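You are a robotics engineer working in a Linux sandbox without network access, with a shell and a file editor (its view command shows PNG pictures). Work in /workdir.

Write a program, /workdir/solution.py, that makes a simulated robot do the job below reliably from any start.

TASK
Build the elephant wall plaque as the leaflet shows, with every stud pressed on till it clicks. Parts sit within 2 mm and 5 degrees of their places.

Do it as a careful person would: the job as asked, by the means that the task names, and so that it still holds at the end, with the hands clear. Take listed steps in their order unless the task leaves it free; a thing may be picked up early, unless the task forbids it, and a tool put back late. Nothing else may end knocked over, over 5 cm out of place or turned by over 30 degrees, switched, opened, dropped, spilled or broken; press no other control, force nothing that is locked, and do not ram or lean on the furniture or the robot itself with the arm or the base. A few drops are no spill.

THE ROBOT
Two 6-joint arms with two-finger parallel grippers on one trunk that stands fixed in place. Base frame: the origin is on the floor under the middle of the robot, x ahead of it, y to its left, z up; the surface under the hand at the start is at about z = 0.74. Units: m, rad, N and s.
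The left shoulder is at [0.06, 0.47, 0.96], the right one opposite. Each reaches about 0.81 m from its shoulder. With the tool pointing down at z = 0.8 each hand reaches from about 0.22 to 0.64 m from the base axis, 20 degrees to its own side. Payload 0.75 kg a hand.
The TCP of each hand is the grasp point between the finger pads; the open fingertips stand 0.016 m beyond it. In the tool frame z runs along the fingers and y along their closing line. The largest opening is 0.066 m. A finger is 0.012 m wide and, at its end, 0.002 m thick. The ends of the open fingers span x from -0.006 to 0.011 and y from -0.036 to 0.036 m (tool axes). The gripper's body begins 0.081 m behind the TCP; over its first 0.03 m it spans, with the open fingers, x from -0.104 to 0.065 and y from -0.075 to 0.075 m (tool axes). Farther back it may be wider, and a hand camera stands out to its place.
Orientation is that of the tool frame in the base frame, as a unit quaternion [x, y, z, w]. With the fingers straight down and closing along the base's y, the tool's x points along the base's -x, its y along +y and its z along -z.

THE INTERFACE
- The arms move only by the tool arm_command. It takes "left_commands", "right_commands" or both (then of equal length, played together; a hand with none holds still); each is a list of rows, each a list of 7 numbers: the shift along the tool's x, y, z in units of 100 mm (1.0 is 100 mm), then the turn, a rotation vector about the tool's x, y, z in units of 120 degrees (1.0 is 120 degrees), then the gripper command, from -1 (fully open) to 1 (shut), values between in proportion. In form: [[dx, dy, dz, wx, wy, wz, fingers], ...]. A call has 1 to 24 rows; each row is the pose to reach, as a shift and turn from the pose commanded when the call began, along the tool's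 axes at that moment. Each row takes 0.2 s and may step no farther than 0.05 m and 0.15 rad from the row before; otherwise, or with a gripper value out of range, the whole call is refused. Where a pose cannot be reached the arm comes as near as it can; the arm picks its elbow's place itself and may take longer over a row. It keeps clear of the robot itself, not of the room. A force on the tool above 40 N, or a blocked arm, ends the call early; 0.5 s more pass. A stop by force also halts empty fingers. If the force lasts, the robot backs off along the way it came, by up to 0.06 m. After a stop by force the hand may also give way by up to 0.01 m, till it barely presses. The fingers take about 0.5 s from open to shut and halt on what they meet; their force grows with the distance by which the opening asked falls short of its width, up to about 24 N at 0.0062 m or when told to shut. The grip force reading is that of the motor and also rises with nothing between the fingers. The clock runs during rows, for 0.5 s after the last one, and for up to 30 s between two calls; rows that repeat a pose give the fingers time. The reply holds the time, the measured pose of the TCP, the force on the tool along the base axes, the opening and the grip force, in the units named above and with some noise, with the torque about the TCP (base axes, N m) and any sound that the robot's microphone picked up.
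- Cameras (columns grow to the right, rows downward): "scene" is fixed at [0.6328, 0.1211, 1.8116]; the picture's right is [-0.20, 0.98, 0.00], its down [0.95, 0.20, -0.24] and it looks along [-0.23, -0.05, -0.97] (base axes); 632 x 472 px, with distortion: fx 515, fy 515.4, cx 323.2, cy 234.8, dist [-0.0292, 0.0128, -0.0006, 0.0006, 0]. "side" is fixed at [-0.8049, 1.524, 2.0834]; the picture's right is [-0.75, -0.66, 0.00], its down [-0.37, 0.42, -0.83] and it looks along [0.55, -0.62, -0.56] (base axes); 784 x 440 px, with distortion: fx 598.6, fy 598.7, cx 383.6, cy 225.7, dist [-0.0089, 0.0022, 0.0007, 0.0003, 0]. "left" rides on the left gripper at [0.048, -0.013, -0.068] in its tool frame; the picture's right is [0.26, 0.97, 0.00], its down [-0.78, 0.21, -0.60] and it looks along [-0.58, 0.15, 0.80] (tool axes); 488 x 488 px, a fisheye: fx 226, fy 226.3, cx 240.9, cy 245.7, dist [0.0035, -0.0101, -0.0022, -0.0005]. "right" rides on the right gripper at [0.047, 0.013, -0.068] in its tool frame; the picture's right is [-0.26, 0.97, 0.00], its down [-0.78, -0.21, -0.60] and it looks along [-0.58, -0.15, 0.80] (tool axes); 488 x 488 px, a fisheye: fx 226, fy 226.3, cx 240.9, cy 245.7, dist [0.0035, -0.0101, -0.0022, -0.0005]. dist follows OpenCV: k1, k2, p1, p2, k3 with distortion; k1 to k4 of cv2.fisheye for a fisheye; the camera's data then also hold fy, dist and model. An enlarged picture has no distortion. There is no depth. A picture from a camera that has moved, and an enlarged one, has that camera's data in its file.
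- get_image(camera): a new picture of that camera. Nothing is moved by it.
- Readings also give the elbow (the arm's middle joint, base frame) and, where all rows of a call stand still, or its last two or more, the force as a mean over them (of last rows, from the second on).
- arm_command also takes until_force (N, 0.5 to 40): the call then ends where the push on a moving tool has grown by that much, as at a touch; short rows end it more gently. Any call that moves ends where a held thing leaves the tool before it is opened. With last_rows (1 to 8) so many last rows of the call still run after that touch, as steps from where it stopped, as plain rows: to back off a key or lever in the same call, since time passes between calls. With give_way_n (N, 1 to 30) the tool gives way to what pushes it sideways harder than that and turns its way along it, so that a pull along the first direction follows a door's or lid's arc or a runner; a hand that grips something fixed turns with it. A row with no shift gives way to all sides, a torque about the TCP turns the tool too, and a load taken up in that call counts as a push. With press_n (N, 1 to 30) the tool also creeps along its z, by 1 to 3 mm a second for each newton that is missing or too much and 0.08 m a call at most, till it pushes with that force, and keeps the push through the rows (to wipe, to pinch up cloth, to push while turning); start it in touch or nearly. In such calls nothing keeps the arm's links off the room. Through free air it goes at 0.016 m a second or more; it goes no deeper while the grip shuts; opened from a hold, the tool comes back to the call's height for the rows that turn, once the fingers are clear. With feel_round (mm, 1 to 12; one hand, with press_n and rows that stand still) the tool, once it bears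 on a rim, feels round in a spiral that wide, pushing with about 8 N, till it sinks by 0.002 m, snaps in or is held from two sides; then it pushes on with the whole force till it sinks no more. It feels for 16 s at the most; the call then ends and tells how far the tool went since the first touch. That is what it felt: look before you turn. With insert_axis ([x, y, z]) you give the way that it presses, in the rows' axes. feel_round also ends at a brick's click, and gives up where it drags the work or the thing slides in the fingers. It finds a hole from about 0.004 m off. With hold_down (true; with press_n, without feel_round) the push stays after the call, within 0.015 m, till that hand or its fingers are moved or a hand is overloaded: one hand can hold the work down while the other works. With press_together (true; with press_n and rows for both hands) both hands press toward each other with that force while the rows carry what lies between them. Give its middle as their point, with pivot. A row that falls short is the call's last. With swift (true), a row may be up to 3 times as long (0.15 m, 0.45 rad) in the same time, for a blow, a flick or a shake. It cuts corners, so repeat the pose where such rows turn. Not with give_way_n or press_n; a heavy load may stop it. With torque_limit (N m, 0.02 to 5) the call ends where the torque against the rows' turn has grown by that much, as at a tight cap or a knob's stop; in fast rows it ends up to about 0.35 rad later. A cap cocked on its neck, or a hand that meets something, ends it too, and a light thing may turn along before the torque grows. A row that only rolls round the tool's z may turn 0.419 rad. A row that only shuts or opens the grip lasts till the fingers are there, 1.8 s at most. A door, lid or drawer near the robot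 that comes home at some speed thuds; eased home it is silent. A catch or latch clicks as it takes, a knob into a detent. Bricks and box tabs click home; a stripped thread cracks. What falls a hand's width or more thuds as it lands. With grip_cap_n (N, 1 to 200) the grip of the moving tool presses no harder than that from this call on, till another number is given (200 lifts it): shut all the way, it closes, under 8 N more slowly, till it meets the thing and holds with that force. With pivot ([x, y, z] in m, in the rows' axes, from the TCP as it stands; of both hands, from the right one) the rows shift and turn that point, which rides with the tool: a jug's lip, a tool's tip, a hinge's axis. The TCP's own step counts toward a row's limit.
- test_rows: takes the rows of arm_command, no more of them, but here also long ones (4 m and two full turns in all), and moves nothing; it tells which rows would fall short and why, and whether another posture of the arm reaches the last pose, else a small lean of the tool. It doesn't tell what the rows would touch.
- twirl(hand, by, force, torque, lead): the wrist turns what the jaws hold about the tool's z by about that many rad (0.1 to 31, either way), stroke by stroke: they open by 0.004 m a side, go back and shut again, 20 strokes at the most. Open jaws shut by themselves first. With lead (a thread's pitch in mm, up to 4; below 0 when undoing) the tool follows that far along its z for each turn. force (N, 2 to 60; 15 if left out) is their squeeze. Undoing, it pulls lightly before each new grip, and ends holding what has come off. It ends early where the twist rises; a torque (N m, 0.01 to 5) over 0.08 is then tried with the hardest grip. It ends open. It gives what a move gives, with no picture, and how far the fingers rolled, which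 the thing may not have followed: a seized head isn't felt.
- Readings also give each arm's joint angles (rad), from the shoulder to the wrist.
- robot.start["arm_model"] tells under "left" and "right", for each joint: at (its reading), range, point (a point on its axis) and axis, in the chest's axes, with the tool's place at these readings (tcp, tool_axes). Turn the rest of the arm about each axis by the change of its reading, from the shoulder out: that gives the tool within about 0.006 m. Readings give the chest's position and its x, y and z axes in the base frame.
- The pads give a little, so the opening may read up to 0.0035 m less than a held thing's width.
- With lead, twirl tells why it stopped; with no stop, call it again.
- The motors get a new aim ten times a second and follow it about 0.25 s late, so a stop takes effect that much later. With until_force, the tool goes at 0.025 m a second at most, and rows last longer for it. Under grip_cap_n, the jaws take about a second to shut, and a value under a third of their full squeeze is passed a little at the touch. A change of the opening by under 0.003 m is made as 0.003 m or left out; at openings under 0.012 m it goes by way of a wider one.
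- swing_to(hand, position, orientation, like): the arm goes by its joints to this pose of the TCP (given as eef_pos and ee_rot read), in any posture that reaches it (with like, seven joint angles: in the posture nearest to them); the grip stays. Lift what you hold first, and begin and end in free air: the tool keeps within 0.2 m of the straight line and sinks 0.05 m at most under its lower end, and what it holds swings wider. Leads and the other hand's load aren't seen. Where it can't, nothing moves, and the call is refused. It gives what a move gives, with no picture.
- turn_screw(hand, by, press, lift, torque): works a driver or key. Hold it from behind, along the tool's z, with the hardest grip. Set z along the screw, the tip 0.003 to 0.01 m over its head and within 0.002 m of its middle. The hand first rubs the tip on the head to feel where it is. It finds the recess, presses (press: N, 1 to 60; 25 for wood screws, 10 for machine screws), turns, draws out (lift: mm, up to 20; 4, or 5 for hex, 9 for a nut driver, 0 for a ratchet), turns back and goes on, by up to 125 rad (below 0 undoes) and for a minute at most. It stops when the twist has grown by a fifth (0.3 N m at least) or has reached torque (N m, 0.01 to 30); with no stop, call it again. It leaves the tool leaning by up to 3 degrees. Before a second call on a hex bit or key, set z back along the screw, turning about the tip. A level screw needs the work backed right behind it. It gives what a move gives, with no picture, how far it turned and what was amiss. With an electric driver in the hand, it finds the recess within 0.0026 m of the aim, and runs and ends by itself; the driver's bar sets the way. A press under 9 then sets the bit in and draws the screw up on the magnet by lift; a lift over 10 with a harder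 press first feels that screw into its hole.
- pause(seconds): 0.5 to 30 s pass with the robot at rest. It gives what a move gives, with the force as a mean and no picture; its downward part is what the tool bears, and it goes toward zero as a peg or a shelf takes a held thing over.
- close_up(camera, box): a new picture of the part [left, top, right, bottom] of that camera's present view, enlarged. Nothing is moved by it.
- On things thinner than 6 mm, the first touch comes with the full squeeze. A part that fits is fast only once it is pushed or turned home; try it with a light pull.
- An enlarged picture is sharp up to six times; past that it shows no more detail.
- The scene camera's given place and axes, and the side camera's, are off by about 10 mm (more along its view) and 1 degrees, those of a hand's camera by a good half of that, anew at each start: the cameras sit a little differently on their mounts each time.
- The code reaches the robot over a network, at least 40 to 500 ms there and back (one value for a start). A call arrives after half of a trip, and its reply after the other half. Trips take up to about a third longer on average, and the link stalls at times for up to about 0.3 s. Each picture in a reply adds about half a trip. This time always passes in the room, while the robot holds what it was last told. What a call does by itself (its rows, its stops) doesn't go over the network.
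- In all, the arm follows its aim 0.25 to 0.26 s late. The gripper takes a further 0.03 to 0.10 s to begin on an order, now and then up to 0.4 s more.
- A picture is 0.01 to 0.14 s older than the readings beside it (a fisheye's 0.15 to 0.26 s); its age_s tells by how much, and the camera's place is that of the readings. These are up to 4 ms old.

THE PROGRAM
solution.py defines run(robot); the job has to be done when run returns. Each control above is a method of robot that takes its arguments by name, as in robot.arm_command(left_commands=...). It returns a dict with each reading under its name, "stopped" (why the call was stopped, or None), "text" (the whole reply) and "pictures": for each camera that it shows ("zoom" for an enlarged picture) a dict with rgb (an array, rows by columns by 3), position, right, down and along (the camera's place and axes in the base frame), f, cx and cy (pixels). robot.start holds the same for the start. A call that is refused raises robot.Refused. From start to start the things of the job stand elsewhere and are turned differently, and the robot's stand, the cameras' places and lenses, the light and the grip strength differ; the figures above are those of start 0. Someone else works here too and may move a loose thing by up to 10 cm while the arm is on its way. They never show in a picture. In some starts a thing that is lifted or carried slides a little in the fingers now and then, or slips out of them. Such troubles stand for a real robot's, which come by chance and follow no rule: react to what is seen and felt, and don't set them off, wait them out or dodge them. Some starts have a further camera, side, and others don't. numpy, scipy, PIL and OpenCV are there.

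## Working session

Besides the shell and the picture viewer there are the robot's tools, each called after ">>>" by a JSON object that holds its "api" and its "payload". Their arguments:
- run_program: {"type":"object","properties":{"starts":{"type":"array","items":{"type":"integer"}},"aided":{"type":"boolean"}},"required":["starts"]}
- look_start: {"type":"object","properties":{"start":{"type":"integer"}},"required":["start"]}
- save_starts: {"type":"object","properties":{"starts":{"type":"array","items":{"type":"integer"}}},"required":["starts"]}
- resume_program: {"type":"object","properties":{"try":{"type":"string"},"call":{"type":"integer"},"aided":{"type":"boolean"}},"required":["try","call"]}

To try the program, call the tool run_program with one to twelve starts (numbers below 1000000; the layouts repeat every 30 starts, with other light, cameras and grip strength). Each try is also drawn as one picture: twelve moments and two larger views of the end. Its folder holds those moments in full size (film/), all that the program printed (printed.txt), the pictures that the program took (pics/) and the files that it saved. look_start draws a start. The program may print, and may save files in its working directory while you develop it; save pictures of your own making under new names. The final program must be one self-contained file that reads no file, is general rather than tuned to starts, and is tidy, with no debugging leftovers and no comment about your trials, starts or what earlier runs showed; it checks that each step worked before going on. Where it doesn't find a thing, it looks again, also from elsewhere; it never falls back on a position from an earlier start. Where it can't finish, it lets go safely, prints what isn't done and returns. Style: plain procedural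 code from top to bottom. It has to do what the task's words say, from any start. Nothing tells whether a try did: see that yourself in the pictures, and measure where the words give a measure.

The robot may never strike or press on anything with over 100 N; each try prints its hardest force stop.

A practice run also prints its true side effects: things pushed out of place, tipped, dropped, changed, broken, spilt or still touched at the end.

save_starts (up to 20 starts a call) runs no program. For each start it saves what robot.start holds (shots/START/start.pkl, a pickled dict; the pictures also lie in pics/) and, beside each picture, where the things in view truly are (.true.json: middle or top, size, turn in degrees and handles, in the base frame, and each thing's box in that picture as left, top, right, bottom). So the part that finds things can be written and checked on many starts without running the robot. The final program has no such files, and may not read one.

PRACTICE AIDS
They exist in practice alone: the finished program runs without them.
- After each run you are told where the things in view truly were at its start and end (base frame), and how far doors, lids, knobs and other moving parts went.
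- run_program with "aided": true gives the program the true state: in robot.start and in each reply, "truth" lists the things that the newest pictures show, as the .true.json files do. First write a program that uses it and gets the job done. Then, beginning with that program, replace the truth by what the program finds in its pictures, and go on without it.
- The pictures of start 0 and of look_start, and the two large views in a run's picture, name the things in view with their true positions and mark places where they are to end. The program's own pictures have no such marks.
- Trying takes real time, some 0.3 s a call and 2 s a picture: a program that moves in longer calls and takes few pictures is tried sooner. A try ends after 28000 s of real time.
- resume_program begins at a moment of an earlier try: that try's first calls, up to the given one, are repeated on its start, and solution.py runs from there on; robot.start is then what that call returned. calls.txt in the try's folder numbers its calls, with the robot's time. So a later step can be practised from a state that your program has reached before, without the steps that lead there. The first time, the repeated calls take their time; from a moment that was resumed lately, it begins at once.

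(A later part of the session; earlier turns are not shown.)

```bash
cd /workdir; cat src/s0_head.py src/s1_models.py src/s6_plan.py src/s9_run.py
```

```text
"""Builds the elephant wall plaque: ten flat parts go over the pins, then ten studs are pressed on.

Lengths are in mm and poses are 4 x 4 matrices.  Every thing has its own frame on its top face, z up.
The hand cameras measure each thing by its printed marks, and the hand is steered by what they see.
"""
from itertools import combinations

import cv2
import numpy as np
from numpy.lib.stride_tricks import sliding_window_view
from numpy.linalg import inv, norm
from scipy.optimize import least_squares
from scipy.spatial.transform import Rotation


# ---------------------------------------------------------------- small geometry

def pose(rotation=np.eye(3), place=(0, 0, 0)):
    result = np.eye(4)
    result[:3, :3], result[:3, 3] = rotation, place
    return result


def twist(v):
    """The pose of a shift v[:3] and a rotation vector v[3:]."""
    return pose(Rotation.from_rotvec(v[3:6]).as_matrix(), v[:3])


def untwist(T):
    return np.r_[T[:3, 3], Rotation.from_matrix(T[:3, :3]).as_rotvec()]


def flat(x=0, y=0, z=0, yaw=0):
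    return twist(np.array([x, y, z, 0, 0, yaw], float))


def yaw_of(T):
    return np.arctan2(T[1, 0], T[0, 0])


def carry(T, points):
    return np.asarray(points, float) @ T[:3, :3].T + T[:3, 3]


def raised(T, height):
    return flat(z=height) @ T


def lifted(points, z=0.0):
    points = np.asarray(points, float)
    return np.concatenate([points, np.full(points.shape[:-1] + (1,), z)], -1)


def polygon(text):
    return np.array(text.replace(",", " ").split(), float).reshape(-1, 2)


def circle(centre, radius, count=32):
    angles = np.arange(count) * 2 * np.pi / count
    return np.add(centre, radius * np.c_[np.cos(angles), np.sin(angles)])


def box(x0, y0, x1, y1):
    return np.array([[x0, y0], [x1, y0], [x1, y1], [x0, y1]], float)


def depth_in(shape, point):
    """How far a point lies inside a polygon, seen from above."""
    return cv2.pointPolygonTest(shape[:, :2].astype(np.float32), (float(point[0]), float(point[1])), True)


def walk(shape, step, first=0.5):
    """Points evenly spread round a closed polygon, with the normals there."""
    edges = np.roll(shape, -1, 0) - shape
    lengths = norm(edges, axis=1)
    ends = np.cumsum(lengths)
    count = max(4, round(ends[-1] / step))
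    at = (np.arange(count) + first) * ends[-1] / count
    k = np.searchsorted(ends, at)
    along = edges[k] / lengths[k, None]
    return shape[k] + along * (at - ends[k] + lengths[k])[:, None], along[:, ::-1] * [1, -1]


# ---------------------------------------------------------------- the kit

# The dark line that is printed just inside the edge of each part, and the other marks on the top faces.
BODY = polygon("""
    -86.9,17.4 -85.9,19.9 -84.3,21.7 -83,22.4 -79.7,23.6 -74.7,24.2 -64.8,24.4 -58.3,25 -34.5,28.2 -21,29.6
    -18.7,28.7 25.2,28.6 27.5,30 34.5,29.2 41.3,27.8 46.6,26.2 53.1,23.5 59.5,19.4 68.6,14.5 73.4,11.3 76,8.8
    78.2,5.6 80.8,-0.6 87.3,-22.7 87,-28 83.2,-24.3 77.8,-6.5 74.9,2.1 72,6.5 68.9,8.8 67.5,8.2 68.2,4.3
    68.9,-1.5 69,-6.3 67.6,-18.3 64.3,-15.7 61.3,-14 58,-12.9 53.5,-12.8 49,-14.3 45.5,-16.8 43,-20 41.3,-24.6
    33.3,-24.6 31.3,-20.6 28.6,-17.7 25,-15.7 20.1,-14.6 16.4,-15 11.5,-17.1 8.1,-20.3 5.6,-24.9 -8.3,-25.1
    -10.8,-20.4 -13.9,-17.2 -19,-14.9 -23.4,-14.6 -27.3,-15.5 -30.9,-17.4 -33.9,-20.4 -36.4,-25.6 -46,-25.6
    -48.6,-20.5 -52.4,-16.9 -58.5,-14.5 -62.6,-14.7 -65.6,-15.5 -69,-17.5 -72.2,-20.6 -77.6,-17.4 -81.3,-14.3
    -83.7,-10.6 -85.3,-6.9 -86.6,-0.7 -87.4,13.8""")
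LEG = polygon("""
    -10.8,27.7 -9.7,31.1 -7.8,33.6 -5.1,35.7 -1.7,36.8 1.6,36.8 5.1,35.7 7.8,33.6 9.6,31.3 10.8,27.9 10.9,24.3
    9.9,-13 10.9,-36 -13.9,-36 -13.9,-31.2 -10,-24.2 -8.9,-8.3 -10.9,25.7""")
TRUNK = polygon("""
    -40.5,27 -36.5,34.4 -32.6,38.4 -29.5,39.8 -25.2,39.4 -21,37.2 -18.1,34.6 -15.4,31.2 -13.4,27.7 -12.2,23.7
    -11.2,9.6 -9.7,-4.9 -8.8,-8.9 -6.1,-13.5 -3.3,-16.6 0.4,-19 6.2,-14.6 13.5,-7 20.4,3.7 23.4,6.7 27.4,8.3
    30.5,8.5 34.4,7.5 37.4,5.1 39.3,2.6 40.4,-1.7 39.7,-6.5 33.9,-18 30.4,-24 25.8,-29.8 20.7,-33.7 14.7,-36.9
    9.4,-38.9 3.3,-39.9 -3.4,-39.2 -9.5,-36.2 -14.4,-32.2 -18.3,-27.6 -20.9,-23.7 -23.4,-18.5 -25,-12.7
    -25.6,-6.6 -25.8,12.1 -25.2,21.8 -25.8,24.8 -28.5,28.7 -33.3,23.9 -35.4,22.7 -37.6,22.7 -39.8,24.3""")
HOWDAH = polygon("""
    -21.9,-25.4 -21.9,-3.1 -24.4,-1.1 -23.7,2 -21.3,5.6 -18.6,8.6 -15.2,11.8 -9.4,16.2 -3.1,19.2 -3.4,22.5
    -2.4,24.1 0,25.1 2.4,24.1 3.4,22.5 3.1,19.2 9.4,16.2 15.2,11.8 18.6,8.6 21.3,5.6 23.7,2 24.4,-1.1 21.9,-3.1
    21.9,-25.4""")
HOWDAH_DOTS = polygon("""
    -19.2,-3.5 -19.2,-12.3 -19.2,-16.8 -19.2,-21.3 -16.1,-22.6 -11.6,-22.6 -7.2,-22.6 -2.8,-22.6 1.7,-22.6
    6.1,-22.6 10.6,-22.6 15,-22.6 19.3,-22.4 19.3,-18 19.2,-13.5 19.2,-4.6 20.6,-0.6 19.9,2.8 17,6.3 13.8,9.3
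    10.4,12.2 6.7,14.5 2.6,16.4 -1.6,17 -5.6,15.1 -9.4,12.8 -12.9,10.1 -16.2,7.1 -19.2,3.8 -21.5,0.1""")
HEAD = polygon("""
    -28.4,6.6 -27.4,12.3 -26.5,16 -24.6,20.1 -22.8,22.3 -20.9,24 -17.4,26.2 -13.5,27.6 -8.9,28.8 -1.4,29.2
    7,28.1 12.1,26.2 16,24.1 18.9,21.4 22.1,17.2 24.1,13.7 25.8,9.7 27.4,4.7 28.1,0.8 28.5,-4.4 28.2,-9.8
    27.1,-14.7 25.5,-18.3 22.8,-21.1 18.9,-23.5 14.6,-25.3 10.1,-26.7 2.3,-28.6 -3.4,-29.1 -9.3,-28.9
    -13.1,-27.7 -16,-25.9 -18.9,-23.2 -22.4,-18.3 -25.6,-12 -27.4,-5.9 -28.5,1.4""")
TUSK = polygon("""
    -23.6,-15.1 -22.6,-14.6 -11.6,-18.8 -2.4,-19.4 -1,-20.5 -1,-22.5 -2.1,-24.7 -4,-25.9 -7.5,-25.9 -12.2,-24.8
    -14.9,-23.5 -19.6,-19.7""")
CAP = polygon("""
    -23.6,20.8 -15.6,24.8 -5.9,28.1 1.8,28.5 4.6,27.9 6.4,26.4 5.9,25 3,22.8 -0.3,21 -4.9,19.3 -12.3,18.6
    -21.7,19.2""")
CLOTH = polygon("""
    -29.7,-17.3 -27.2,18.7 -26.3,20.1 -24.6,20.9 24.6,20.9 26.3,20.1 27.2,18.7 29.7,-17.3 29.4,-19.2 28.1,-20.6
    26.2,-21 -26.2,-21 -28.1,-20.6 -29.4,-19.2""")
CLOTH_BAND = polygon("-27.4,-18.7 -24.9,18.6 24.9,18.6 27.4,-18.7")
CLOTH_FLOWER = polygon("""
    0,16 -1.9,15.4 -3.8,13.5 -6.2,13 -7.6,11.9 -8.3,10 -7.7,6.9 -8.3,4.4 -7.9,2.6 -6.9,1.3 -3.7,0.3 -2.3,-1.2
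    0,-2.2 2.3,-1.2 3.7,0.3 6.9,1.3 7.9,2.6 8.3,4.4 7.7,6.9 8.3,10 7.6,11.9 6.2,13 3.8,13.5 1.9,15.4""")
EAR = polygon("""
    -18.8,6.3 -18.5,10.6 -18,13.6 -16.6,17.1 -15,19.9 -12.2,23.1 -9.5,25.2 -6.1,26.4 -3.5,26.5 -0.4,26.3
    4.4,25.2 7.3,24.1 9.8,22.7 12.5,20.1 15,16.8 17,12.5 18.4,7.5 18.8,2.6 18.2,-2.6 16.1,-10.3 14.1,-14.8
    11.6,-18.1 8.1,-21.9 3.2,-25.5 0.1,-26.5 -2.6,-26.2 -5.4,-24.5 -8.5,-21.7 -11.9,-17.7 -14,-14.2 -15.5,-11.3
    -16.8,-7.6 -18.3,-1.3""")
EAR_LINE = polygon("""
    -16,6.2 -15.7,10 -15.2,13.1 -13.6,16.8 -12.1,19 -10.1,21.2 -7,23.2 -5.3,23.5 0,23.3 5,21.9 8.3,20.1
    10.6,17.8 12.5,15.4 15.1,9.5 15.7,6.4 16,2.5 15.2,-2.5 14.1,-7.1 11.5,-13.4 9.5,-16.4 6.7,-19.1 3.3,-21.9
    1.4,-23 0,-23.5 -1.8,-23.3 -3.8,-22 -6.3,-19.8 -10.2,-15.4 -13.1,-9.5 -14.3,-6.1 -15.4,-1.3""")
PETAL = polygon("0,6 1.4,6.7 3.6,8.7 5.1,12.7 4.4,14 2.7,15.7 0,17 -2.7,15.7 -4.4,14 -5.1,12.7 -3.6,8.7 -1.4,6.7")

ORANGE, RED, YELLOW, PINK = (175, 87, 45), (145, 50, 43), (185, 147, 30), (165, 69, 93)
WHITE, INK, TEAL, GREEN, WOOD = (195, 195, 195), (45, 28, 22), (45, 110, 105), (42, 97, 58), (135, 110, 78)
BRASS, BLACK = (150, 112, 42), (30, 30, 30)
THICK = 10.0        # of every flat part
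RIM = 0.9           # from the dark line to the edge


def part(colour, line, holes, bore, marks=()):
    """A mark is (colour, polygon, width of its stroke or 0 if it is filled)."""
    marks = list(marks) + [(INK, line, 0.55)] + [(INK, circle(hole, bore), 0) for hole in holes]
    points, outward = walk(line if cv2.contourArea(line.astype(np.float32), True) > 0 else line[::-1], 2.0)
    edge = points + RIM * outward
    return {"colour": colour, "line": line, "holes": np.array(holes), "marks": marks, "step": 1.0, "grain": 0.05,
            "edge": edge, "thick": THICK, "rims": np.array([lifted(edge), lifted(edge, -THICK)]),
            "outward": lifted(outward)}


def overturned(model):
    """A part that lies on its face: only the edges and the holes show in its bare wood."""
    holes, bore = model["holes"] * [-1, 1], circle((0, 0), 1, 16)
    edge, outward = walk(model["edge"][::-1] * [-1, 1], 2.0)
    rims = np.array([lifted(edge), lifted(edge, -THICK)])
    return {"colour": WOOD, "edge": edge, "thick": THICK, "holes": holes, "rims": rims, "outward": lifted(outward),
            "sites": np.vstack(list(rims) + [lifted(hole + 3.3 * bore) for hole in holes]),
            "normals": lifted(np.vstack([outward] * 2 + [bore] * len(holes))), "leans": np.radians([-35])}


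def stud(colour, radius, thick, bevel, inlay=0):
    """A round stud with a bevelled top, which may bear a disc of another colour."""
    round_ = circle((0, 0), 1, 48)
    rims = np.array([lifted(round_ * r, z) for r, z in ((radius - bevel, 0), (radius, -bevel), (radius, -thick))])
    outward, rings = lifted(round_), list(rims)
    if inlay:
        rings.append(lifted(round_ * inlay))
        rims = np.concatenate([rims, np.tile(rings[-1], (3, 1, 1))], 1)
        outward = np.vstack([outward, -outward])
    return {"colour": colour, "edge": round_ * radius, "thick": thick, "rims": rims, "outward": outward,
            "sites": np.vstack(rings), "normals": np.tile(lifted(round_), (len(rings), 1)),
            "holes": np.zeros((1, 2)), "radius": radius, "inlay": inlay}


def plaque():
    corners = ((140, 96), (-140, 96), (-140, -96), (140, -96))
    band = np.vstack([circle(corner, 4)[np.arange(8 * k, 8 * k + 9) % 32] for k, corner in enumerate(corners)])
    dots, across = walk(np.roll(band, -9, 0), 7.0227, first=0.931)
    marks = [(RED, band, 3.3), (GREEN, box(-70.2, -91.3, 136, -89.1), 0)]
    for centre in ((118, 74), (-118, -74)):
        shapes = [(TEAL, carry(flat(*centre, 0, k * np.pi / 4), lifted(PETAL))[:, :2]) for k in range(8)]
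        for colour, shape in shapes + [(YELLOW, circle(centre, 5))]:
            marks += [(colour, shape, 0), (INK, shape, 0.45)]
    return {"colour": WHITE, "around": WOOD, "line": box(-148, -104, 148, 104), "marks": marks, "step": 3.0,
            "edge": box(-148, -104, 148, 104), "grain": 0.1, "dots": (dots, across[:, ::-1] * [1, -1])}


KIT = {
    "plaque": plaque(),
    "body": part(ORANGE, BODY, [(-74.23, 17.13), (-73.24, -2.83), (-16.32, -0.94), (21.64, -1.01)], 3.3,
                 [(INK, circle((86.4, -28.6), 5.2), 0)]),
    "leg": part(ORANGE, LEG, [(0, 26), (0, -18)], 3.3),
    "trunk": part(ORANGE, TRUNK, [(-16.38, -12.28), (29.57, -0.36)], 3.3),
    "howdah": part(RED, HOWDAH, [(0, -0.5), (0, -17.5)], 3.25,
                   [(YELLOW, circle(dot, 0.85), 0) for dot in HOWDAH_DOTS]
                   + [(YELLOW, box(-21.6, -10.2, 21.6, -8.65), 0)]),
    "head": part(ORANGE, HEAD, [(-13.45, 9.22), (16.54, 7.22), (17.56, -12.73)], 3.43,
                 [(RED, CAP, 0), (WHITE, TUSK, 0), (INK, TUSK, 0.5),
                  (WHITE, circle((-13.5, 9.2), 8.5), 0), (INK, circle((-13.5, 9.2), 8.5), 0.5)]),
    "cloth": part(YELLOW, CLOTH, [(-19, -7), (19, -7)], 3.37,
                  [(RED, CLOTH_BAND, 2.0), (GREEN, CLOTH_FLOWER, 0), (YELLOW, circle((0, 6.93), 3.8), 0),
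                   (RED, circle((0, 6.93), 2.6), 0)]),
    "ear": part(PINK, EAR, [(-5.08, 10.38), (-4.1, -9.6)], 3.5, [(WHITE, EAR_LINE, 0.5)]),
    "yellow stud": stud(YELLOW, 10.0, 10.7, 1.22, 3.45),
    "mirror stud": stud(BRASS, 8.03, 10.7, 1.22, 5.76),
    "black stud": stud(BLACK, 6.5, 10.7, 1.22),
    "pin": stud(WOOD, 2.95, 17, 1.0),
}
OVER = "overturned "
KIT.update({OVER + kind: overturned(model) for kind, model in KIT.items() if "marks" in model and "holes" in model})

# The plaque's pins: x, y and height.
PINS = {
    "trunk": (-114, 14, 16.6), "eye": (-68, 26, 26.8), "upper neck": (-38, 24, 37), "lower neck": (-37, 4, 29.4),
    "front back": (20, 6, 26.8), "rear back": (58, 6, 26.8), "roof": (39, 64, 16.6), "seat": (39, 47, 9),
    "hip 1": (-24, -22, 9), "hip 2": (14, -22, 9), "hip 3": (56, -22, 9), "hip 4": (92, -20, 9),
    "foot 1": (-30.88, -65.46, 16.6), "foot 2": (12.46, -65.97, 16.6),
    "foot 3": (57.54, -65.97, 16.6), "foot 4": (99.64, -63.33, 16.6),
}
LAYER = 10.1

# The leaflet's steps in their order: the kind of thing, the layers below it and the pins for its holes.
STEPS = (
    [("body", 0, ["upper neck", "lower neck", "front back", "rear back"])]
    + [("leg", 0, [f"hip {k}", f"foot {k}"]) for k in (1, 2, 3, 4)]
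    + [("howdah", 0, ["roof", "seat"]), ("trunk", 0, ["trunk", "eye"])]
    + [("cloth", 1, ["front back", "rear back"]), ("head", 1, ["eye", "upper neck", "lower neck"])]
    + [("ear", 2, ["upper neck", "lower neck"])]
    + [("yellow stud", 1, [f"foot {k}"]) for k in (1, 2, 3, 4)]
    + [("mirror stud", 1, ["trunk"]), ("mirror stud", 3, ["upper neck"]), ("mirror stud", 1, ["roof"])]
    + [("mirror stud", 2, ["front back"]), ("mirror stud", 2, ["rear back"]), ("black stud", 2, ["eye"])]
)


def place_of(kind, layers, pins):
    """The pose on the plaque that puts a thing's holes over these pins."""
    holes, spots = KIT[kind]["holes"] @ [1, 1j], np.array([PINS[pin][:2] for pin in pins]) @ [1, 1j]
    yaw = np.angle(np.vdot(holes - holes.mean(), spots - spots.mean()))
    middle = spots.mean() - holes.mean() * np.exp(1j * yaw)
    return flat(middle.real, middle.imag, layers * LAYER + KIT[kind]["thick"] + 0.5 * ("radius" in KIT[kind]), yaw)


# ---------------------------------------------------------------- choosing a hand and a grip

LEANS = np.radians([-25, -17, -9, 0, 9, 17, 24, 30])
BULK = lifted(box(-104, -45, 65, 45), -81)      # the corners of the gripper's body, in the tool frame
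HULL = np.array([(x, side * y, z) for x, y, z in ((-3, 42, 8), (-90, 8, -113), (28, 28, -91)) for side in (1, -1)])
STAND = np.array([200, 880])                    # the robot keeps the hull ahead of this x or above this z


def pinches(model):
    """Pairs of opposite sides to close on: the middle, the closing line's angle, the width and a cost if unsure."""
    if "radius" in model:
        return [(np.zeros(2), angle, 2 * model["radius"], 0) for angle in np.radians(np.arange(0, 360, 15))]
    (edge, outward), found = walk(model["edge"], 1.0), {}
    outward = np.roll(outward, 1, 0) + outward + np.roll(outward, -1, 0)
    outward /= norm(outward, axis=1)[:, None]
    spans = edge[None] - edge[:, None]
    widths = norm(spans, axis=-1) + 1e-9
    square = np.minimum((spans * outward[None]).sum(-1), -(spans * outward[:, None]).sum(-1)) / widths
    for i, j in np.argwhere((square > 0.975) & (widths > 12) & (widths < 60)):
        middle, angle, half = (edge[i] + edge[j]) / 2, np.arctan2(*spans[i, j][::-1]), widths[i, j] / 2
        along, across = carry(inv(flat(*middle, 0, angle)), lifted(edge))[:, :2].T
        if np.abs(along[(np.abs(across) < 8) & (np.abs(along) < half + 10)]).max() < half + 1:
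            touching = [((np.abs(along - side) < 0.7) & (np.abs(across) < 5)).sum() for side in (half, -half)]
            unsure = sum(3 / min(count, 8) for count in touching) - 0.75 + 60 * (1 - square[i, j])
            key = (round(angle / 0.3), *np.round(middle / 8))
            if key not in found or unsure < found[key][3]:
                found[key] = (middle, angle, 2 * half, unsure)
    return list(found.values())


def grasps(kind):
    """The tool's poses in a thing's frame, with their widths and costs.

    The fingertips stay above its foot, and near its holes, where a rubbing pin can't tip it."""
    model = KIT[kind]
    if "grasps" not in model:
        found = []
        for middle, angle, width, unsure in pinches(model):
            lever = (middle - model["holes"].mean(0)) @ [np.sin(angle), -np.cos(angle)]
            for lean in model.get("leans", LEANS):
                T = leaning((0, 0, 0), angle - np.pi / 2, lean)
                tip = np.r_[middle + 2.5 * T[:2, 2], 2.3 + 6.5 * abs(np.sin(lean)) - model["thick"]]
                cost = (lean / (0.27 if lean > 0 else 0.5)) ** 2 + (lever / 14) ** 2 + unsure + max(0, width - 54) / 4
                found.append((pose(T[:3, :3], tip - T[:3, :3] @ TIP), width, cost))
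        model["grasps"] = [np.array(column) for column in zip(*found)]
    return model["grasps"]


def obstacles(but):
    """Points on the upper edges of all that stands on the table, except one thing."""
    pins = [lifted(circle((x, y), 3, 6), z) for x, y, height in PINS.values() for z in np.arange(height, 0, -7)]
    plaque = carry(WORK["plaque"], np.vstack(pins + [lifted(walk(KIT["plaque"]["line"], 5)[0])]))
    return np.vstack([plaque] + [outline_of(thing)[::2] for thing in WORK["loose"] + fitted() if thing is not but])


def elbow_room(poses, widths, points):
    """For each pose of the tool, how far a finger could move outward before the hand touched one of the points."""
    points, back = points[norm(points - poses[:, :3, 3].mean(0), axis=1) < 190], inv(poses).astype(np.float32)
    x, y, z = np.moveaxis(back[:, :3, :3] @ points.T.astype(np.float32) + back[:, :3, 3:], 1, 0)
    up, half = float(TIP[2]) - z, widths[:, None].astype(np.float32) / 2
    beside = (up > -0.8) & (x > -8.5 - 0.15 * up) & (x < 11 + 0.32 * up) & (np.abs(y) > half - 1)
    room = np.where(beside, np.abs(y) - half - 1.5 - 0.4 * up, 30)
    by_body = (z < -74) & (x > -110) & (x < 70) & (np.abs(y) < 80)
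    by_camera = (z < -52) & (x > 15) & (x < 80) & (np.abs(y) < 50)
    return np.where(by_body | by_camera, -1, room).min(1, initial=30)


def reach_costs(arm, poses, weight, margin=1):
    """How hard each pose is for an arm: far out, near a joint's limit or the robot's stand, or past the work."""
    out = poses[:, :3, :3] @ WRIST + poses[:, :3, 3] - arm["true"]["points"][1]
    length = np.maximum(norm(out, axis=1), norm(out + [0, 0, 55 * margin], axis=1))
    forearm, _, bend = wrist_bends(arm["true"], poses)
    x, y, _ = np.einsum("nji,nj->in", poses[:, :3, :3], forearm)
    roll = np.abs(np.arctan2(y, -x))
    shoulder = upper_arm(out) + arm["true"]["at"][1] - arm["told"]["at"][1]
    hull, bulk = (np.einsum("nij,mj->nmi", poses[:, :3, :3], points) + poses[:, None, :3, 3] for points in (HULL, BULK))
    q = posture(arm["true"], drawn_in(arm["true"], leaning(poses[:, :3, 3].mean(0))))
    told = carry(forward(arm["told"], q)[0] @ inv(forward(arm["true"], q)[0]), hull)
    clear = (np.minimum(hull, told)[..., ::2] - STAND).max(2).min(1)
    far = np.maximum(carry(WORK["plaque"], lifted(KIT["plaque"]["line"]))[:, 0].max() - 25, poses[:, 0, 3] + 10)
    past = (bulk[..., 0] - 0.3 * (bulk[..., 2] - WORK["plaque"][2, 3])).max(1) - far
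    cost = (weight * (np.maximum(length - 490, 0) / 46) ** 2 + (np.maximum(past, 0) / 15) ** 2
            + (np.maximum(28 - clear, 0) / 6) ** 2 + np.maximum(roll - 2.5, 0) * 3)
    within_reach = ((length < STRETCH + 5 * (1 - margin)) & (roll < 2.98 - 0.18 * margin) & (bend > BEND + 0.1 * margin)
                    & (shoulder < arm["told"]["range"][1, 1] - 0.02 * margin) & (clear > -8)
                    & (bulk[..., 2].min(1) > WORK["plaque"][2, 3]))
    return np.where(within_reach, cost, np.inf)


def grasp_costs(arm, kind, T, points, weight):
    """The cost of each grasp of a thing that lies at T."""
    poses, widths, _ = grasps(kind)
    costs = reach_costs(arm, T @ poses, weight)
    near = np.isfinite(costs)
    if near.any():
        room = elbow_room(T @ poses[near], widths[near], points)
        costs[near] += np.where(room > 2.5, (np.maximum(10 - room, 0) / 3) ** 2, np.inf)
    return costs


def resting_places(kind, points):
    """Poses on the plaque, or on its first layer of parts, where a thing can be laid down for another grip."""
    model, places = KIT[kind], []
    heights = np.full((400, 400), -9, np.float32)
    for shape, place in [(KIT["plaque"]["line"], flat())] + [(KIT[other]["edge"], at) for other, at in WORK["fitted"]]:
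        cv2.fillPoly(heights, [np.round(carry(place, lifted(shape))[:, :2]).astype(np.int32) + 200], place[2, 3])
    for x, y, z in sorted(carry(inv(WORK["plaque"]), points).tolist(), key=lambda point: point[2]):
        if z > heights[tuple(np.clip([round(y) + 200, round(x) + 200], 0, 399))] + 2:
            cv2.circle(heights, (round(x) + 200, round(y) + 200), 1, z, -1)
    middle = model["edge"].mean(0)
    ground = lifted(np.vstack([(model["edge"][::2] - middle) * share + middle for share in (1, 0.7, 0.35)]))
    for level in (0, THICK):
        free = cv2.distanceTransform((heights < level + 1).astype(np.uint8), cv2.DIST_L2, 3)
        firm = cv2.erode((heights > level - 1).astype(np.uint8), np.ones((5, 5)))
        for x in np.linspace(-132, 132, 19):
            for y in np.linspace(-88, 88, 13):
                for yaw in np.radians(np.arange(0, 360, 30) if "marks" in model else [0]):
                    place = flat(x, y, level + model["thick"], yaw)
                    spots = tuple(np.clip(carry(place, ground)[:, 1::-1].T + 200, 0, 399).astype(int))
                    borne = firm[spots] > 0
                    if (borne.mean() > (0.5 if "marks" in model else 0.97) and free[spots].min() > 7
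                            and norm(ground[borne, :2].mean(0) - middle) < 4):
                        places.append(place)
    return places


def turns_of(kind, place):
    """The poses that are as good as this one: a stud may be turned any way."""
    return [place @ flat(yaw=yaw) for yaw in np.radians([0] if "marks" in KIT[kind] else np.arange(0, 360, 15))]


def cheapest_end(arm, kind, place, points, weight):
    """For each grasp, the least cost of holding a thing at a place on the plaque."""
    costs = grasp_costs(arm, kind, WORK["plaque"] @ place, points, weight)
    if "radius" in KIT[kind]:
        costs = np.tile(costs.reshape(-1, len(LEANS)).min(0), len(costs) // len(LEANS))
    return costs


def taking_costs(arm, thing, points):
    """The cost of each way to pick up a loose thing."""
    kind = thing["kind"]
    return (grasps(kind)[2] + grasp_costs(arm, kind, thing["T"], points, 0.3) + thing.get("rim", 0)
            + SHUNNED.get((kind, arm["hand"]), 0))


def plan(thing, place):
    """The best first leg of a thing's way: cost, arm, grasp, and the place on the plaque where that leg ends."""
    kind, points = thing["kind"], obstacles(thing)
    own = grasps(kind)[2]
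    take = {hand: taking_costs(arm, thing, points) for hand, arm in ARMS.items()}
    give = {hand: cheapest_end(arm, kind, place, points, 1) for hand, arm in ARMS.items()}
    options = [(take[hand] + give[hand], hand, place) for hand in ARMS]
    if min(costs.min() for costs, _, _ in options) > 5:
        rests = resting_places(kind, points)
        shoulders = [arm["true"]["points"][1] for arm in ARMS.values()]
        rests.sort(key=lambda rest: norm((WORK["plaque"] @ rest)[:3, 3] - shoulders, axis=1).max())
        for rest in rests[:60] + rests[60::len(rests) // 40 + 1]:
            there = {hand: cheapest_end(arm, kind, rest, points, 0.3) for hand, arm in ARMS.items()}
            second = min((own + there[hand] + give[hand]).min() for hand in ARMS)
            options += [(take[hand] + there[hand] + second + 3, hand, rest) for hand in ARMS]
    costs, hand, end = min(options, key=lambda option: option[0].min())
    return costs.min(), ARMS[hand], costs.argmin(), end


# ---------------------------------------------------------------- the job

def get_ready(robot):
    """Finds the plaque, learns the arms' errors on it and finds the things in the trays."""
    WORK["plaque"] = find_plaque(robot)
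    for arm in ARMS.values():
        calibrate(robot, arm)
        survey(robot, arm, (200, 340, 480))


def build(robot):
    """Works through the leaflet.  Stops at a step that fails in all its tries."""
    for kind, layers, pins in STEPS[len(WORK["fitted"]):]:
        snapshot()  #D
        troubled = False
        for _ in range(14):
            try:
                if troubled:
                    clear_up(robot)
                    troubled = False
                if advance(robot, kind, place_of(kind, layers, pins), pins):
                    break
            except (RuntimeError, robot.Refused) as trouble:
                print(f"Trying again: {trouble}.")
                dbg("TROUBLE", trouble)  #D
                troubled = True
        else:
            return


def run(robot):
    set_up(robot)
    try:
        get_ready(robot)
        build(robot)
    except (RuntimeError, robot.Refused) as trouble:
        print(f"Giving up: {trouble}.")
    try:
        clear_up(robot)
        for arm in ARMS.values():
            park(robot, arm)
    except (RuntimeError, robot.Refused) as trouble:
        print(f"The hands couldn't be drawn back: {trouble}.")
    missing = [kind for kind, _, _ in STEPS[len(WORK["fitted"]):]]
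    print("Not fitted: " + ", ".join(missing) + "." if missing else "The plaque is built.")
```

```bash
cd /workdir; cat src/s5_look.py
```

```text
# ---------------------------------------------------------------- looking

# Stages of fitting, from coarse to fine.
FINE_MARKS = [(0.6, 6), (0.6, 4)]
ANY_MARKS = [(4, 8), (3, 8), (2, 8), (1.4, 8), (1, 8)] + FINE_MARKS
CLOSE_MARKS = [(2, 6), (1, 6), (1, 4)]
OUTLINE = [(3, 10), (2, 6), (1.4, 4)]
RINGS = [(5, 6), (3, 6), (2, 4), (1.5, 3)]
ASKEW = np.array([6, 6, 6, 0.25, 0.25, 0.15])       # how far off a thing may be after a mishap
ALIKE = np.array([1, 1, 0, 0, 0, 30]) / 15          # scales the gap between two sightings of one thing to under 1
WELL_SEEN = 0.32                                    # a sighting of less merit is only a guess
# The tool's poses over the plaque for calibrating: outward, across, height, roll and lean (degrees).
ROUND = ((-70, 0, 190, 0, 0), (-20, 70, 120, -70, 0), (0, 30, 110, -155, -20), (-90, 20, 130, -20, 10),
         (-20, -30, 100, 10, 20), (-20, -70, 110, 70, 0), (20, -10, 120, 150, -25), (0, 0, 95, 30, -10))


def shoot(robot, arm):
    """A picture from a hand's camera, with the joint angles and the camera's true pose."""
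    picture = robot.get_image(camera=arm["hand"])["pictures"][arm["hand"]]
    picture["q"] = arm["q"] = solve(arm["told"], read_camera(picture) @ inv(arm["mount"]), arm["q"])
    picture["pose"] = tool(arm) @ arm["camera"]
    return picture


def zoom(robot, arm, points):
    """An enlarged picture of these points from a hand's camera."""
    pixels = project(arm["lens"], carry(inv(tool(arm) @ arm["camera"]), points))
    middle = np.clip((pixels.min(0) + pixels.max(0)) / 2, 60, 428)
    half = np.clip(np.ptp(pixels, axis=0).max() / 2 + 10, 42, min(120, middle.min(), 487 - middle.max()))
    picture = robot.close_up(camera=arm["hand"], box=np.r_[middle - half, middle + half].astype(int).tolist())
    picture = picture["pictures"]["zoom"]
    told = forward(arm["told"], arm["q"])[0] @ arm["mount"]
    picture["pose"] = tool(arm) @ arm["camera"] @ inv(told) @ read_camera(picture)
    return picture


def overhead(picture, centre, radius, step):
    """A square of level ground round centre: its points, their pixels and which of them the picture shows."""
    span = np.arange(-radius, radius + step, step)
    points = lifted(np.stack(np.meshgrid(span, span), -1)) + centre
    pixels = project(picture, carry(inv(picture["pose"]), points))
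    return points, pixels, within(picture, pixels)


def summits(scores, least, count):
    """The rows and columns of the highest local maxima."""
    found = np.argwhere((scores >= cv2.dilate(scores, np.ones((13, 13)))) & (scores > least))
    return [tuple(at) for at in sorted(found, key=lambda at: -scores[tuple(at)])[:count]]


def seek_plaque(picture, height):
    """The plaque's pose as told by a teal flower and the red border, or None."""
    points, pixels, shown = overhead(picture, (420, 0, height), 500, 2.0)
    teal, red = (sample(likeness(picture, colour), pixels) * shown for colour in (TEAL, RED))
    teal, red = cv2.blur(teal, (13, 13)), cv2.blur(red, (9, 9)) - cv2.blur(red, (21, 21))
    border, fits = lifted(np.vstack([KIT["plaque"]["dots"][0], (-118, -74)])), []
    for at in summits(teal, 0.08, 6):
        poses = [flat(*points[at], yaw) @ flat(-118, -74) for yaw in np.radians(np.arange(0, 360, 1.5))]
        spots = np.array([carry(T, border) - points[0, 0] for T in poses])[..., :2] / 2
        scores = np.clip(sample(red, spots[:, :-1]), 0, 0.05).mean(1) + 0.1 * sample(teal, spots[:, -1:])[:, 0]
        for k, _ in summits(scores[:, None], 0, 3):
            prior = (poses[k], (20, 20, 20, 0.05, 0.05, 0.1))
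            fits.append(refine(KIT["plaque"], picture, poses[k], ANY_MARKS, prior))
    best = max(fits, key=lambda fit: fit["count"], default=None)
    dbg("seek plaque", sorted(f["count"] for f in fits)[::-1][:6])  #D
    return flat(*best["T"][:3, 3], yaw_of(best["T"])) if best and best["count"] > 400 else None


def find_plaque(robot):
    """Looks for the plaque with the hands parked, and then from several places above the table."""
    for arm in ARMS.values():
        park(robot, arm)
    height = 753 if WORK["plaque"] is None else WORK["plaque"][2, 3]
    for hand, place, yaw in (("left", (380, 180, 960), -1.4), ("right", (360, -60, 960), 1.4),
                             ("left", (340, 60, 980), 0), ("left", (400, 320, 960), -1.4),
                             ("right", (380, -240, 960), 1.4)):
        take_turn(robot, ARMS[hand])
        move(robot, ARMS[hand], raised(tool(ARMS[hand]), max(0, 900 - tool(ARMS[hand])[2, 3])), leaning(place, yaw))
        found = seek_plaque(shoot(robot, ARMS[hand]), height)
        if found is not None:
            return found
    raise RuntimeError("the plaque isn't to be seen")


def fit_arm(arm, views, tips):
    """Fits the joints' offsets, the camera's mount and the stand's place to views of the plaque and fingertips."""
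    def corrected(x):
        stand = WORK["plaque"] @ twist(x[12:]) @ inv(WORK["plaque"])
        told = arm["told"]
        return dict(told, at=told["at"] - x[:6], points=carry(stand, told["points"]), tool=stand @ told["tool"],
                    axes=told["axes"] @ stand[:3, :3].T), arm["mount"] @ twist(x[6:12])

    def misses(x):
        chain, camera = corrected(x)
        found = [weight @ untwist(inv(forward(chain, q)[0] @ camera @ T) @ WORK["plaque"]) for q, T, weight in views]
        if tips is not None:
            found.append((carry(camera, tips) - TIP)[1:] / 0.1)
        return np.concatenate(found + [x / spread])

    spread = np.r_[[0.05] * 6, [6] * 3, [0.012] * 3, 20, 20, 12, 0.008, 0.008, 0.08]
    result = least_squares(misses, np.zeros(18), x_scale=spread, loss="soft_l1")
    arm["true"], arm["camera"] = corrected(result.x)
    arm["x"] = result.x  #D
    return np.abs(result.fun[:6 * len(views)]).reshape(-1, 6).max(1)


def view_plaque(arm, picture):
    """A view for fit_arm: the joint angles, the plaque in the camera's frame and the weight of that."""
    picture["pose"] = forward(arm["true"], picture["q"])[0] @ arm["camera"]
    fit = refine(KIT["plaque"], picture, WORK["plaque"], ANY_MARKS)
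    weight = inv(np.linalg.cholesky(4 * fit["cov"] + np.diag(np.repeat([0.3, 0.001], 3) ** 2)))
    return fit["count"], (picture["q"], inv(picture["pose"]) @ fit["T"], weight)


def view_tips(arm, pictures):
    """Where the point between the open fingertips lies in the camera's frame."""
    sites = np.array([[x, side * (arm["width"] / 2 + 0.14), 0] for side in (1, -1) for x in np.linspace(-2, 5, 12)])
    model = {"colour": BLACK, "rims": sites[None], "outward": -np.sign(sites) * [0, 1, 0]}
    T, spread, found = pose(DOWN @ np.diag([-1, -1, 1]), TIP), (0.01, 3, 3, 1e-4, 1e-4, 1e-4), []
    for picture in pictures:
        fit = refine(model, dict(picture, pose=arm["camera"]), T, OUTLINE, (T, spread), match_outline)
        if fit["share"] > 0.8:
            found.append(carry(inv(arm["camera"]), fit["T"][:3, 3]))
    return np.median(found, axis=0) if len(found) > 2 else None


def calibrate(robot, arm):
    """Looks at the plaque from a round of poses and learns where the hand truly is."""
    take_turn(robot, arm)
    for attempt in range(3):
        middle, side = WORK["plaque"][:3, 3], np.sign(arm["told"]["points"][1, 1])
        bearing = np.arctan2(*(middle - arm["told"]["points"][1])[1::-1])
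        pictures, views = [], []
        for out, across, height, roll, lean in ROUND:
            place = middle + carry(flat(yaw=bearing), (out, side * across, height))
            goal = drawn_in(arm["true"], leaning(place, bearing + side * np.radians(roll), np.radians(lean)), 570)
            travel(robot, arm, flat(x=min(0, middle[0] + 10 - goal[0, 3])) @ goal)
            pictures.append(shoot(robot, arm))
            count, view = view_plaque(arm, pictures[-1])
            if count > 250:
                views.append(view)
                fit_arm(arm, views, None)
        seen = [view_plaque(arm, picture) for picture in pictures]
        WORK["plaque"] = WORK["plaque"] @ flat(yaw=np.pi)
        turned = [view_plaque(arm, picture) for picture in pictures]
        dbg("flip", sum(count for count, _ in seen), sum(count for count, _ in turned))  #D
        if sum(count for count, _ in turned) > sum(count for count, _ in seen):
            seen = turned
        else:
            WORK["plaque"] = WORK["plaque"] @ flat(yaw=np.pi)
        views = [view for count, view in seen if count > 250]
        if len(views) > 3:
            views = [view for view, miss in zip(views, fit_arm(arm, views, None)) if miss < 3]
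        if len(views) >= 6 - attempt:
            fit_arm(arm, views, view_tips(arm, pictures))
            dbg("calibrate", arm["hand"], len(views), np.degrees(arm["x"][:6]).round(1), arm["x"][6:9].round(1), arm["x"][12:15].round(1))  #D
            return
        WORK["plaque"] = find_plaque(robot)
        take_turn(robot, arm)
    raise RuntimeError(f"the {arm['hand']} hand's camera can't make out the plaque")


def watch_plaque(picture, spread=4.0):
    """Measures the plaque anew, within about spread of where it was.  Says whether enough of it is seen."""
    old = WORK["plaque"]
    prior = (old, np.array([1, 1, 0.4, 0.001, 0.001, 0.008]) * spread)
    fit = most(refine(KIT["plaque"], picture, old, stages, prior) for stages in (FINE_MARKS, ANY_MARKS))
    dbg("plaque", fit["count"], "%.2f" % fit["share"], deg(inv(old) @ fit["T"]), "sd", np.sqrt(np.diag(fit["cov"]))[:3])  #D
    picture["fit"] = ("plaque", fit)  #D
    if fit["count"] > 120:
        WORK["plaque"] = fit["T"]
    return fit["count"] > 120


def stencil(model, yaw, step):
    """Weights that sum a thing's own ground and take off a band round it, and its inlay if it has one."""
    half = int(norm(model["edge"], axis=1).max() / step) + 7
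    inside = np.zeros((2 * half + 1, 2 * half + 1), np.uint8)
    corners = carry(flat(yaw=yaw), lifted(model["edge"]))[:, :2] / step + half
    cv2.fillPoly(inside, [np.round(16 * corners).astype(np.int32)], 1, shift=4)
    band = cv2.dilate(inside, np.ones((3, 3)), iterations=5) - cv2.dilate(inside, np.ones((3, 3)), iterations=2)
    if not model.get("inlay"):
        return inside / inside.sum() - band / band.sum()
    disc = cv2.circle(np.zeros_like(inside), (half, half), int(model["inlay"] / step), 1, -1)
    return (inside - disc) / (inside - disc).sum() - 0.6 * band / band.sum() - 0.4 * disc / disc.sum()


def rested(picture, kind, point):
    """Slides a point along the line of sight to where a thing's top would be if it lay on the plaque or a part."""
    eye = picture["pose"][:3, 3]
    for ground in fitted()[::-1] + [{"kind": "plaque", "T": WORK["plaque"]}]:
        top = eye + (point - eye) * (ground["T"][2, 3] + KIT[kind]["thick"] - eye[2]) / (point[2] - eye[2])
        if "marks" in KIT[ground["kind"]] and covers(ground, top):
            return top
    return point


def hints(picture, kind, centre, radius):
    """Places within radius of centre that look like this kind of thing: a score and the likeliest poses."""
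    model = KIT[kind]
    points, pixels, shown = overhead(picture, (*centre[:2], WORK["plaque"][2, 3] + 1), radius + 50, 1.5)
    like = sample(likeness(picture, model["colour"]), pixels) * shown
    yaws = np.radians(np.arange(0, 360, 10)) if "marks" in model else [0]
    scores = np.array([cv2.filter2D(like, -1, stencil(model, yaw, 1.5)) for yaw in yaws])
    ground = cv2.medianBlur((255 * like.clip(0, 0.45)).astype(np.uint8), 71) / 255
    best = scores.max(0) / (1 - ground) * (norm(points[..., :2] - centre[:2], axis=-1) < radius)
    found = []
    for at in summits(best, 0.25, 8) if "marks" in model else summits(best, 0.12, 14):
        top, likeliest = rested(picture, kind, points[at]), np.argsort(-scores[:, at[0], at[1]])[:4]
        found.append((best[at], [flat(*top, yaws[k]) for k in likeliest]))
    return found


def by_leaflet(T):
    """Whether a pose lies behind the plaque, where the leaflet's drawings might pass for things."""
    x, y = T[:2, 3] - WORK["plaque"][:2, 3]
    return x > 150 and abs(y) < 200


def credit(kind, T):
    """How far a sighting is to be trusted.  Shadows pass for black, and fitted parts for others of their colour."""
    colour = KIT[kind]["colour"]
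    doubts = sum(other["kind"] == kind and norm(gap(other["T"], T) * ALIKE) < 1 for other in WORK["missed"])
    doubts += 2 * any(KIT[other["kind"]]["colour"] == colour and covers(other, T[:3, 3], 8) for other in fitted())
    return (0.55 if colour == BLACK else 1) / 2 ** doubts


def seek(picture, kinds, centre, radius):
    """The things of these kinds that a picture shows lying flat within radius of centre."""
    spread, found = (8, 8, 4, 0.005, 0.005, 0.2), []
    for kind in kinds:
        for score, poses in hints(picture, kind, centre, radius):
            fit = most(refine(KIT[kind], picture, T, OUTLINE, (T, spread), match_outline) for T in poses)
            T, share = fit["T"], fit["count"] / len(KIT[kind]["outward"])
            merit = share * np.sqrt(score) * credit(kind, T)
            if share > 0.65 and abs(T[2, 3] - poses[0][2, 3]) < 16 and (merit > 0.65 or not by_leaflet(T)):
                found.append({"kind": kind, "T": T, "merit": merit})
    return found


def seek_overturned(robot, arm, picture, kind, centre, radius):
    """Finds an overturned part by two dark holes in bare wood, and tells by its edges which hole is which."""
    points, pixels, shown = overhead(picture, (*centre[:2], WORK["plaque"][2, 3] + 1), radius, 1.0)
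    light = sample(blurred(picture, 0.5), pixels).max(-1).clip(1, 255)
    woody = cv2.blur(sample(likeness(picture, WOOD), pixels), (15, 15)) > 0.5
    dark = 1 - cv2.blur(light, (3, 3)) / cv2.morphologyEx(light, cv2.MORPH_CLOSE, np.ones((11, 11)))
    dots = [points[at] for at in summits(dark * (cv2.erode(1.0 * (woody & shown), np.ones((3, 3)))), 0.3, 10)]
    model, (first, last), found = KIT[kind], lifted(KIT[kind]["holes"][[0, -1]]), []
    pairs = [(a, b) for a, b in combinations(dots, 2) if abs(norm(b - a) / norm(last - first) - 1) < 0.15]
    dbg("overturned", len(dots), [(a.round(), b.round()) for a, b in pairs])  #D
    for a, b in pairs[:3]:
        yaw = np.angle((b - a) @ [1, 1j, 0] / ((last - first) @ [1, 1j, 0]))
        poses = [flat(*(a + b) / 2, yaw + turn) @ flat(*-(first + last) / 2) for turn in (0, np.pi)]
        closer = zoom(robot, arm, np.vstack([carry(T, model["rims"][0]) for T in poses]))
        fit = most(fit_closely(model, [closer], T, ASKEW, T) for T in poses)
        closer["fit"] = (kind, fit); dbg(fit["count"], "%.2f" % fit["share"], deg(fit["T"]))  #D
        if fit["share"] > 0.6:
            found.append({"kind": kind, "T": fit["T"], "merit": fit["share"] * credit(kind, fit["T"])})
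    return found


def rim_near(picture, thing):
    """Points round a thing where the grey edge of a large patch borders on the table's wood: a tray's rim."""
    radius = norm(KIT[thing["kind"]]["edge"], axis=1).max() + 40
    points, pixels, shown = overhead(picture, thing["T"][:3, 3], radius, 1.5)
    rgb = sample(blurred(picture, 0.5), pixels)
    light = shown * rgb.max(-1) / np.percentile(rgb.max(-1), 70)
    woody = sample(likeness(picture, WOOD), pixels) > 0.5
    wood, rest = (cv2.morphologyEx((mask & (light > 0.35)).astype(np.uint8), cv2.MORPH_OPEN, np.ones((8, 8)))
                  for mask in (woody, cv2.blur(1.0 * woody, (5, 5)) < 0.55))
    for other in WORK["loose"]:
        for mask in (wood, rest):
            cv2.fillPoly(mask, [((outline_of(other) - points[0, 0])[:, :2] / 1.5).astype(np.int32)], 0)
    grey = (np.ptp(rgb, axis=-1) < 0.2 * rgb.max(-1)) & (light > 0.55)
    return points[grey & (rest & cv2.dilate(wood, np.ones((7, 7))) > 0)][::2]


def outline_of(thing):
    return carry(thing["T"], lifted(KIT[thing["kind"]]["edge"]))


def covers(thing, point, margin=0):
    return depth_in(outline_of(thing), point) > -margin


def fitted():
    return [{"kind": kind, "T": WORK["plaque"] @ place, "merit": 9} for kind, place in WORK["fitted"]]


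def bears(thing, top):
    """Whether this is a fitted part on which something with its top at that point could lie."""
    return thing["merit"] == 9 and "marks" in KIT[thing["kind"]] and top[2] > thing["T"][2, 3] + 6


def distinct(things):
    """Of things that would overlap, keeps the likeliest.  A part counts for more than a stud."""
    kept = fitted()
    for thing in sorted(things, key=lambda thing: -thing["merit"] * (1.5 if "marks" in KIT[thing["kind"]] else 1)):
        inner = 0.7 * outline_of(thing)[::4] + 0.3 * thing["T"][:3, 3]
        others = [other for other in kept if not bears(other, thing["T"][:3, 3])]
        if not any(np.mean([covers(other, point) for point in inner]) > 0.3 for other in others):
            kept.append(thing)
    return kept[len(WORK["fitted"]):]


def search(robot, arm, kinds, centre, radius):
    """Adds what the hand sees of these kinds to the loose things.  Studs are too small to tell unless enlarged."""
    picture = shoot(robot, arm)
    studs = [kind for kind in kinds if "radius" in KIT[kind]]
    parts = [kind for kind in kinds if "marks" in KIT[kind]]
    WORK["loose"] = distinct(WORK["loose"] + seek(picture, parts, centre, radius))
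    for kind in parts:
        if kind in WORK["dropped"] and lacking(kind):
            WORK["loose"] = distinct(WORK["loose"] + seek_overturned(robot, arm, picture, OVER + kind, centre, radius))
    specks = [hint for kind in studs for hint in hints(picture, kind, centre, radius)]
    specks = [poses[0][:3, 3] for _, poses in sorted(specks, key=lambda hint: -hint[0])]
    specks.sort(key=lambda p: p[2] > WORK["plaque"][2, 3] + 15)
    for _ in range(6):
        seen = [thing for thing in WORK["loose"] + fitted() if thing["merit"] > WELL_SEEN]
        specks = [p for p in specks if not any(covers(thing, p, 6) and not bears(thing, p) for thing in seen)]
        if not specks or not any(lacking(kind) for kind in studs):
            break
        near = np.array([p for p in specks if norm(p - specks[0]) < 100])
        middle = near[0] + np.clip((near.min(0) + near.max(0)) / 2 - near[0], -40, 40)
        closer = zoom(robot, arm, middle + lifted(circle((0, 0), 70)))
        WORK["loose"] = distinct(WORK["loose"] + seek(closer, studs, middle, 80))
        specks = [p for p in specks if norm((p - middle)[:2]) > 60]


def known(kind):
    """How many loose things of this kind have been seen well."""
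    return sum(thing["kind"] in (kind, OVER + kind) and thing["merit"] > WELL_SEEN for thing in WORK["loose"])


def needed(kind):
    """How many things of this kind are yet to be fitted."""
    return [step[0] for step in STEPS[len(WORK["fitted"]):]].count(kind)


def lacking(kind):
    return known(kind) < needed(kind)


def survey(robot, arm, strips, x=420):
    """Looks over strips of the table on an arm's side of the plaque for the things that aren't known."""
    side = np.sign(arm["told"]["points"][1, 1])
    for strip in strips:
        kinds = [kind for kind in KIT if lacking(kind)]
        if kinds:
            take_turn(robot, arm)
            place = (x, WORK["plaque"][1, 3] + side * strip, WORK["plaque"][2, 3] + 190)
            travel(robot, arm, drawn_in(arm["true"], leaning(place, -side * 1.5)))
            search(robot, arm, kinds, tool(arm)[:3, 3], 380)
            dbg("survey", arm["hand"], strip, " ".join("%s%.2f" % (t["kind"][:3], t["merit"]) for t in WORK["loose"]))  #D


def fit_closely(model, zooms, T, spread, rough):
    """Fits a thing's marks or rings.  A poor fit is tried from other starts, and at last with the thing askew."""
    marked = "marks" in model
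    matcher, stages = (match, CLOSE_MARKS) if marked else (match_rings, RINGS)
    turns = np.array([1, 1, 1, 1, 1, 1e-3 if "radius" in model else 1])
    starts = [(rough, stages)]
    if "radius" not in model:
        starts += [(T, stages[1:]), (T, [(4, 8), (3, 6)] + stages)]
    fit = most(refine(model, zooms, *start, (T, turns * spread), matcher) for start in starts)
    for spot in np.vstack([circle((0, 0), radius, 6 * radius) for radius in ([2] if marked else [1, 2, 3, 4])]):
        if fit["share"] < 0.78:
            fit = most([fit, refine(model, zooms, T @ flat(*spot), stages, (T, turns * spread), matcher)])
    askew, prior, foot = fit, (T, turns * ASKEW), flat(z=-model["thick"])
    stages = [(8, 12), (6, 8), (3, 8)][:2 + marked] + stages
    for scatter in np.random.default_rng(0).normal(size=(16 if marked else 100, 6)):
        if askew["share"] < 0.7 or (askew is not fit and askew["share"] < 0.8):
            start = T @ foot @ twist(scatter * prior[1] * np.repeat([0.3, 1], 3)) @ inv(foot)
            if marked:
                start = refine(model, zooms, start, [(8, 10), (5, 8), (3, 6)], prior, match_outline)["T"]
            askew = most([askew, refine(model, zooms, start, stages, prior, matcher)])
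    return askew if askew["count"] > 1.25 * fit["count"] and askew["share"] > 0.62 else fit


def measure(robot, arm, picture, kind, T, spread):
    """Fits a thing near the pose T in a picture and then in enlargements.  Returns its pose, or None."""
    model = KIT[kind]
    prior = (T, np.r_[spread[:5], 1e-4] if "radius" in model else spread)
    fit = refine(model, picture, T, OUTLINE, prior, match_outline)
    rims = carry(fit["T"] if fit["share"] > 0.4 else T, model["rims"].reshape(-1, 3))
    pixels = project(picture, carry(inv(picture["pose"]), rims))
    aside = norm(pixels - 243, axis=1)
    rims, pixels = (points[aside < max(165, aside.min() + 50)] for points in (rims, pixels))
    along = pixels[:, np.ptp(pixels, axis=0).argmax()]
    halves = along > (along.min() + along.max()) / 2
    zooms = [zoom(robot, arm, points) for points in ([rims[halves], rims[~halves]] if np.ptp(along) > 200 else [rims])]
    fit = most(refine(model, zooms, start, [(6, 8), (3, 6), (2, 4)], prior, match_outline) for start in (T, fit["T"]))
    dbg("measure", kind, "outline", fit["count"], "%.2f" % fit["share"], deg(inv(T) @ fit["T"]))  #D
    zooms[-1]["asked"] = (kind, T, spread, fit["T"], len(zooms))  #D
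    fit = fit_closely(model, zooms, T, np.array(spread), fit["T"])
    DBG[-1] += " lines %d %.2f %s" % (fit["count"], fit["share"], deg(inv(T) @ fit["T"]))  #D
    for z in zooms: z["fit"] = (kind, dict(fit, good=fit.get("good", []) if len(zooms) == 1 else []))  #D
    sure = fit["share"] > (0.35 if "marks" in model else 0.55) and fit["count"] > 0.25 * len(model["sites"])
    return fit["T"] if sure else None
```

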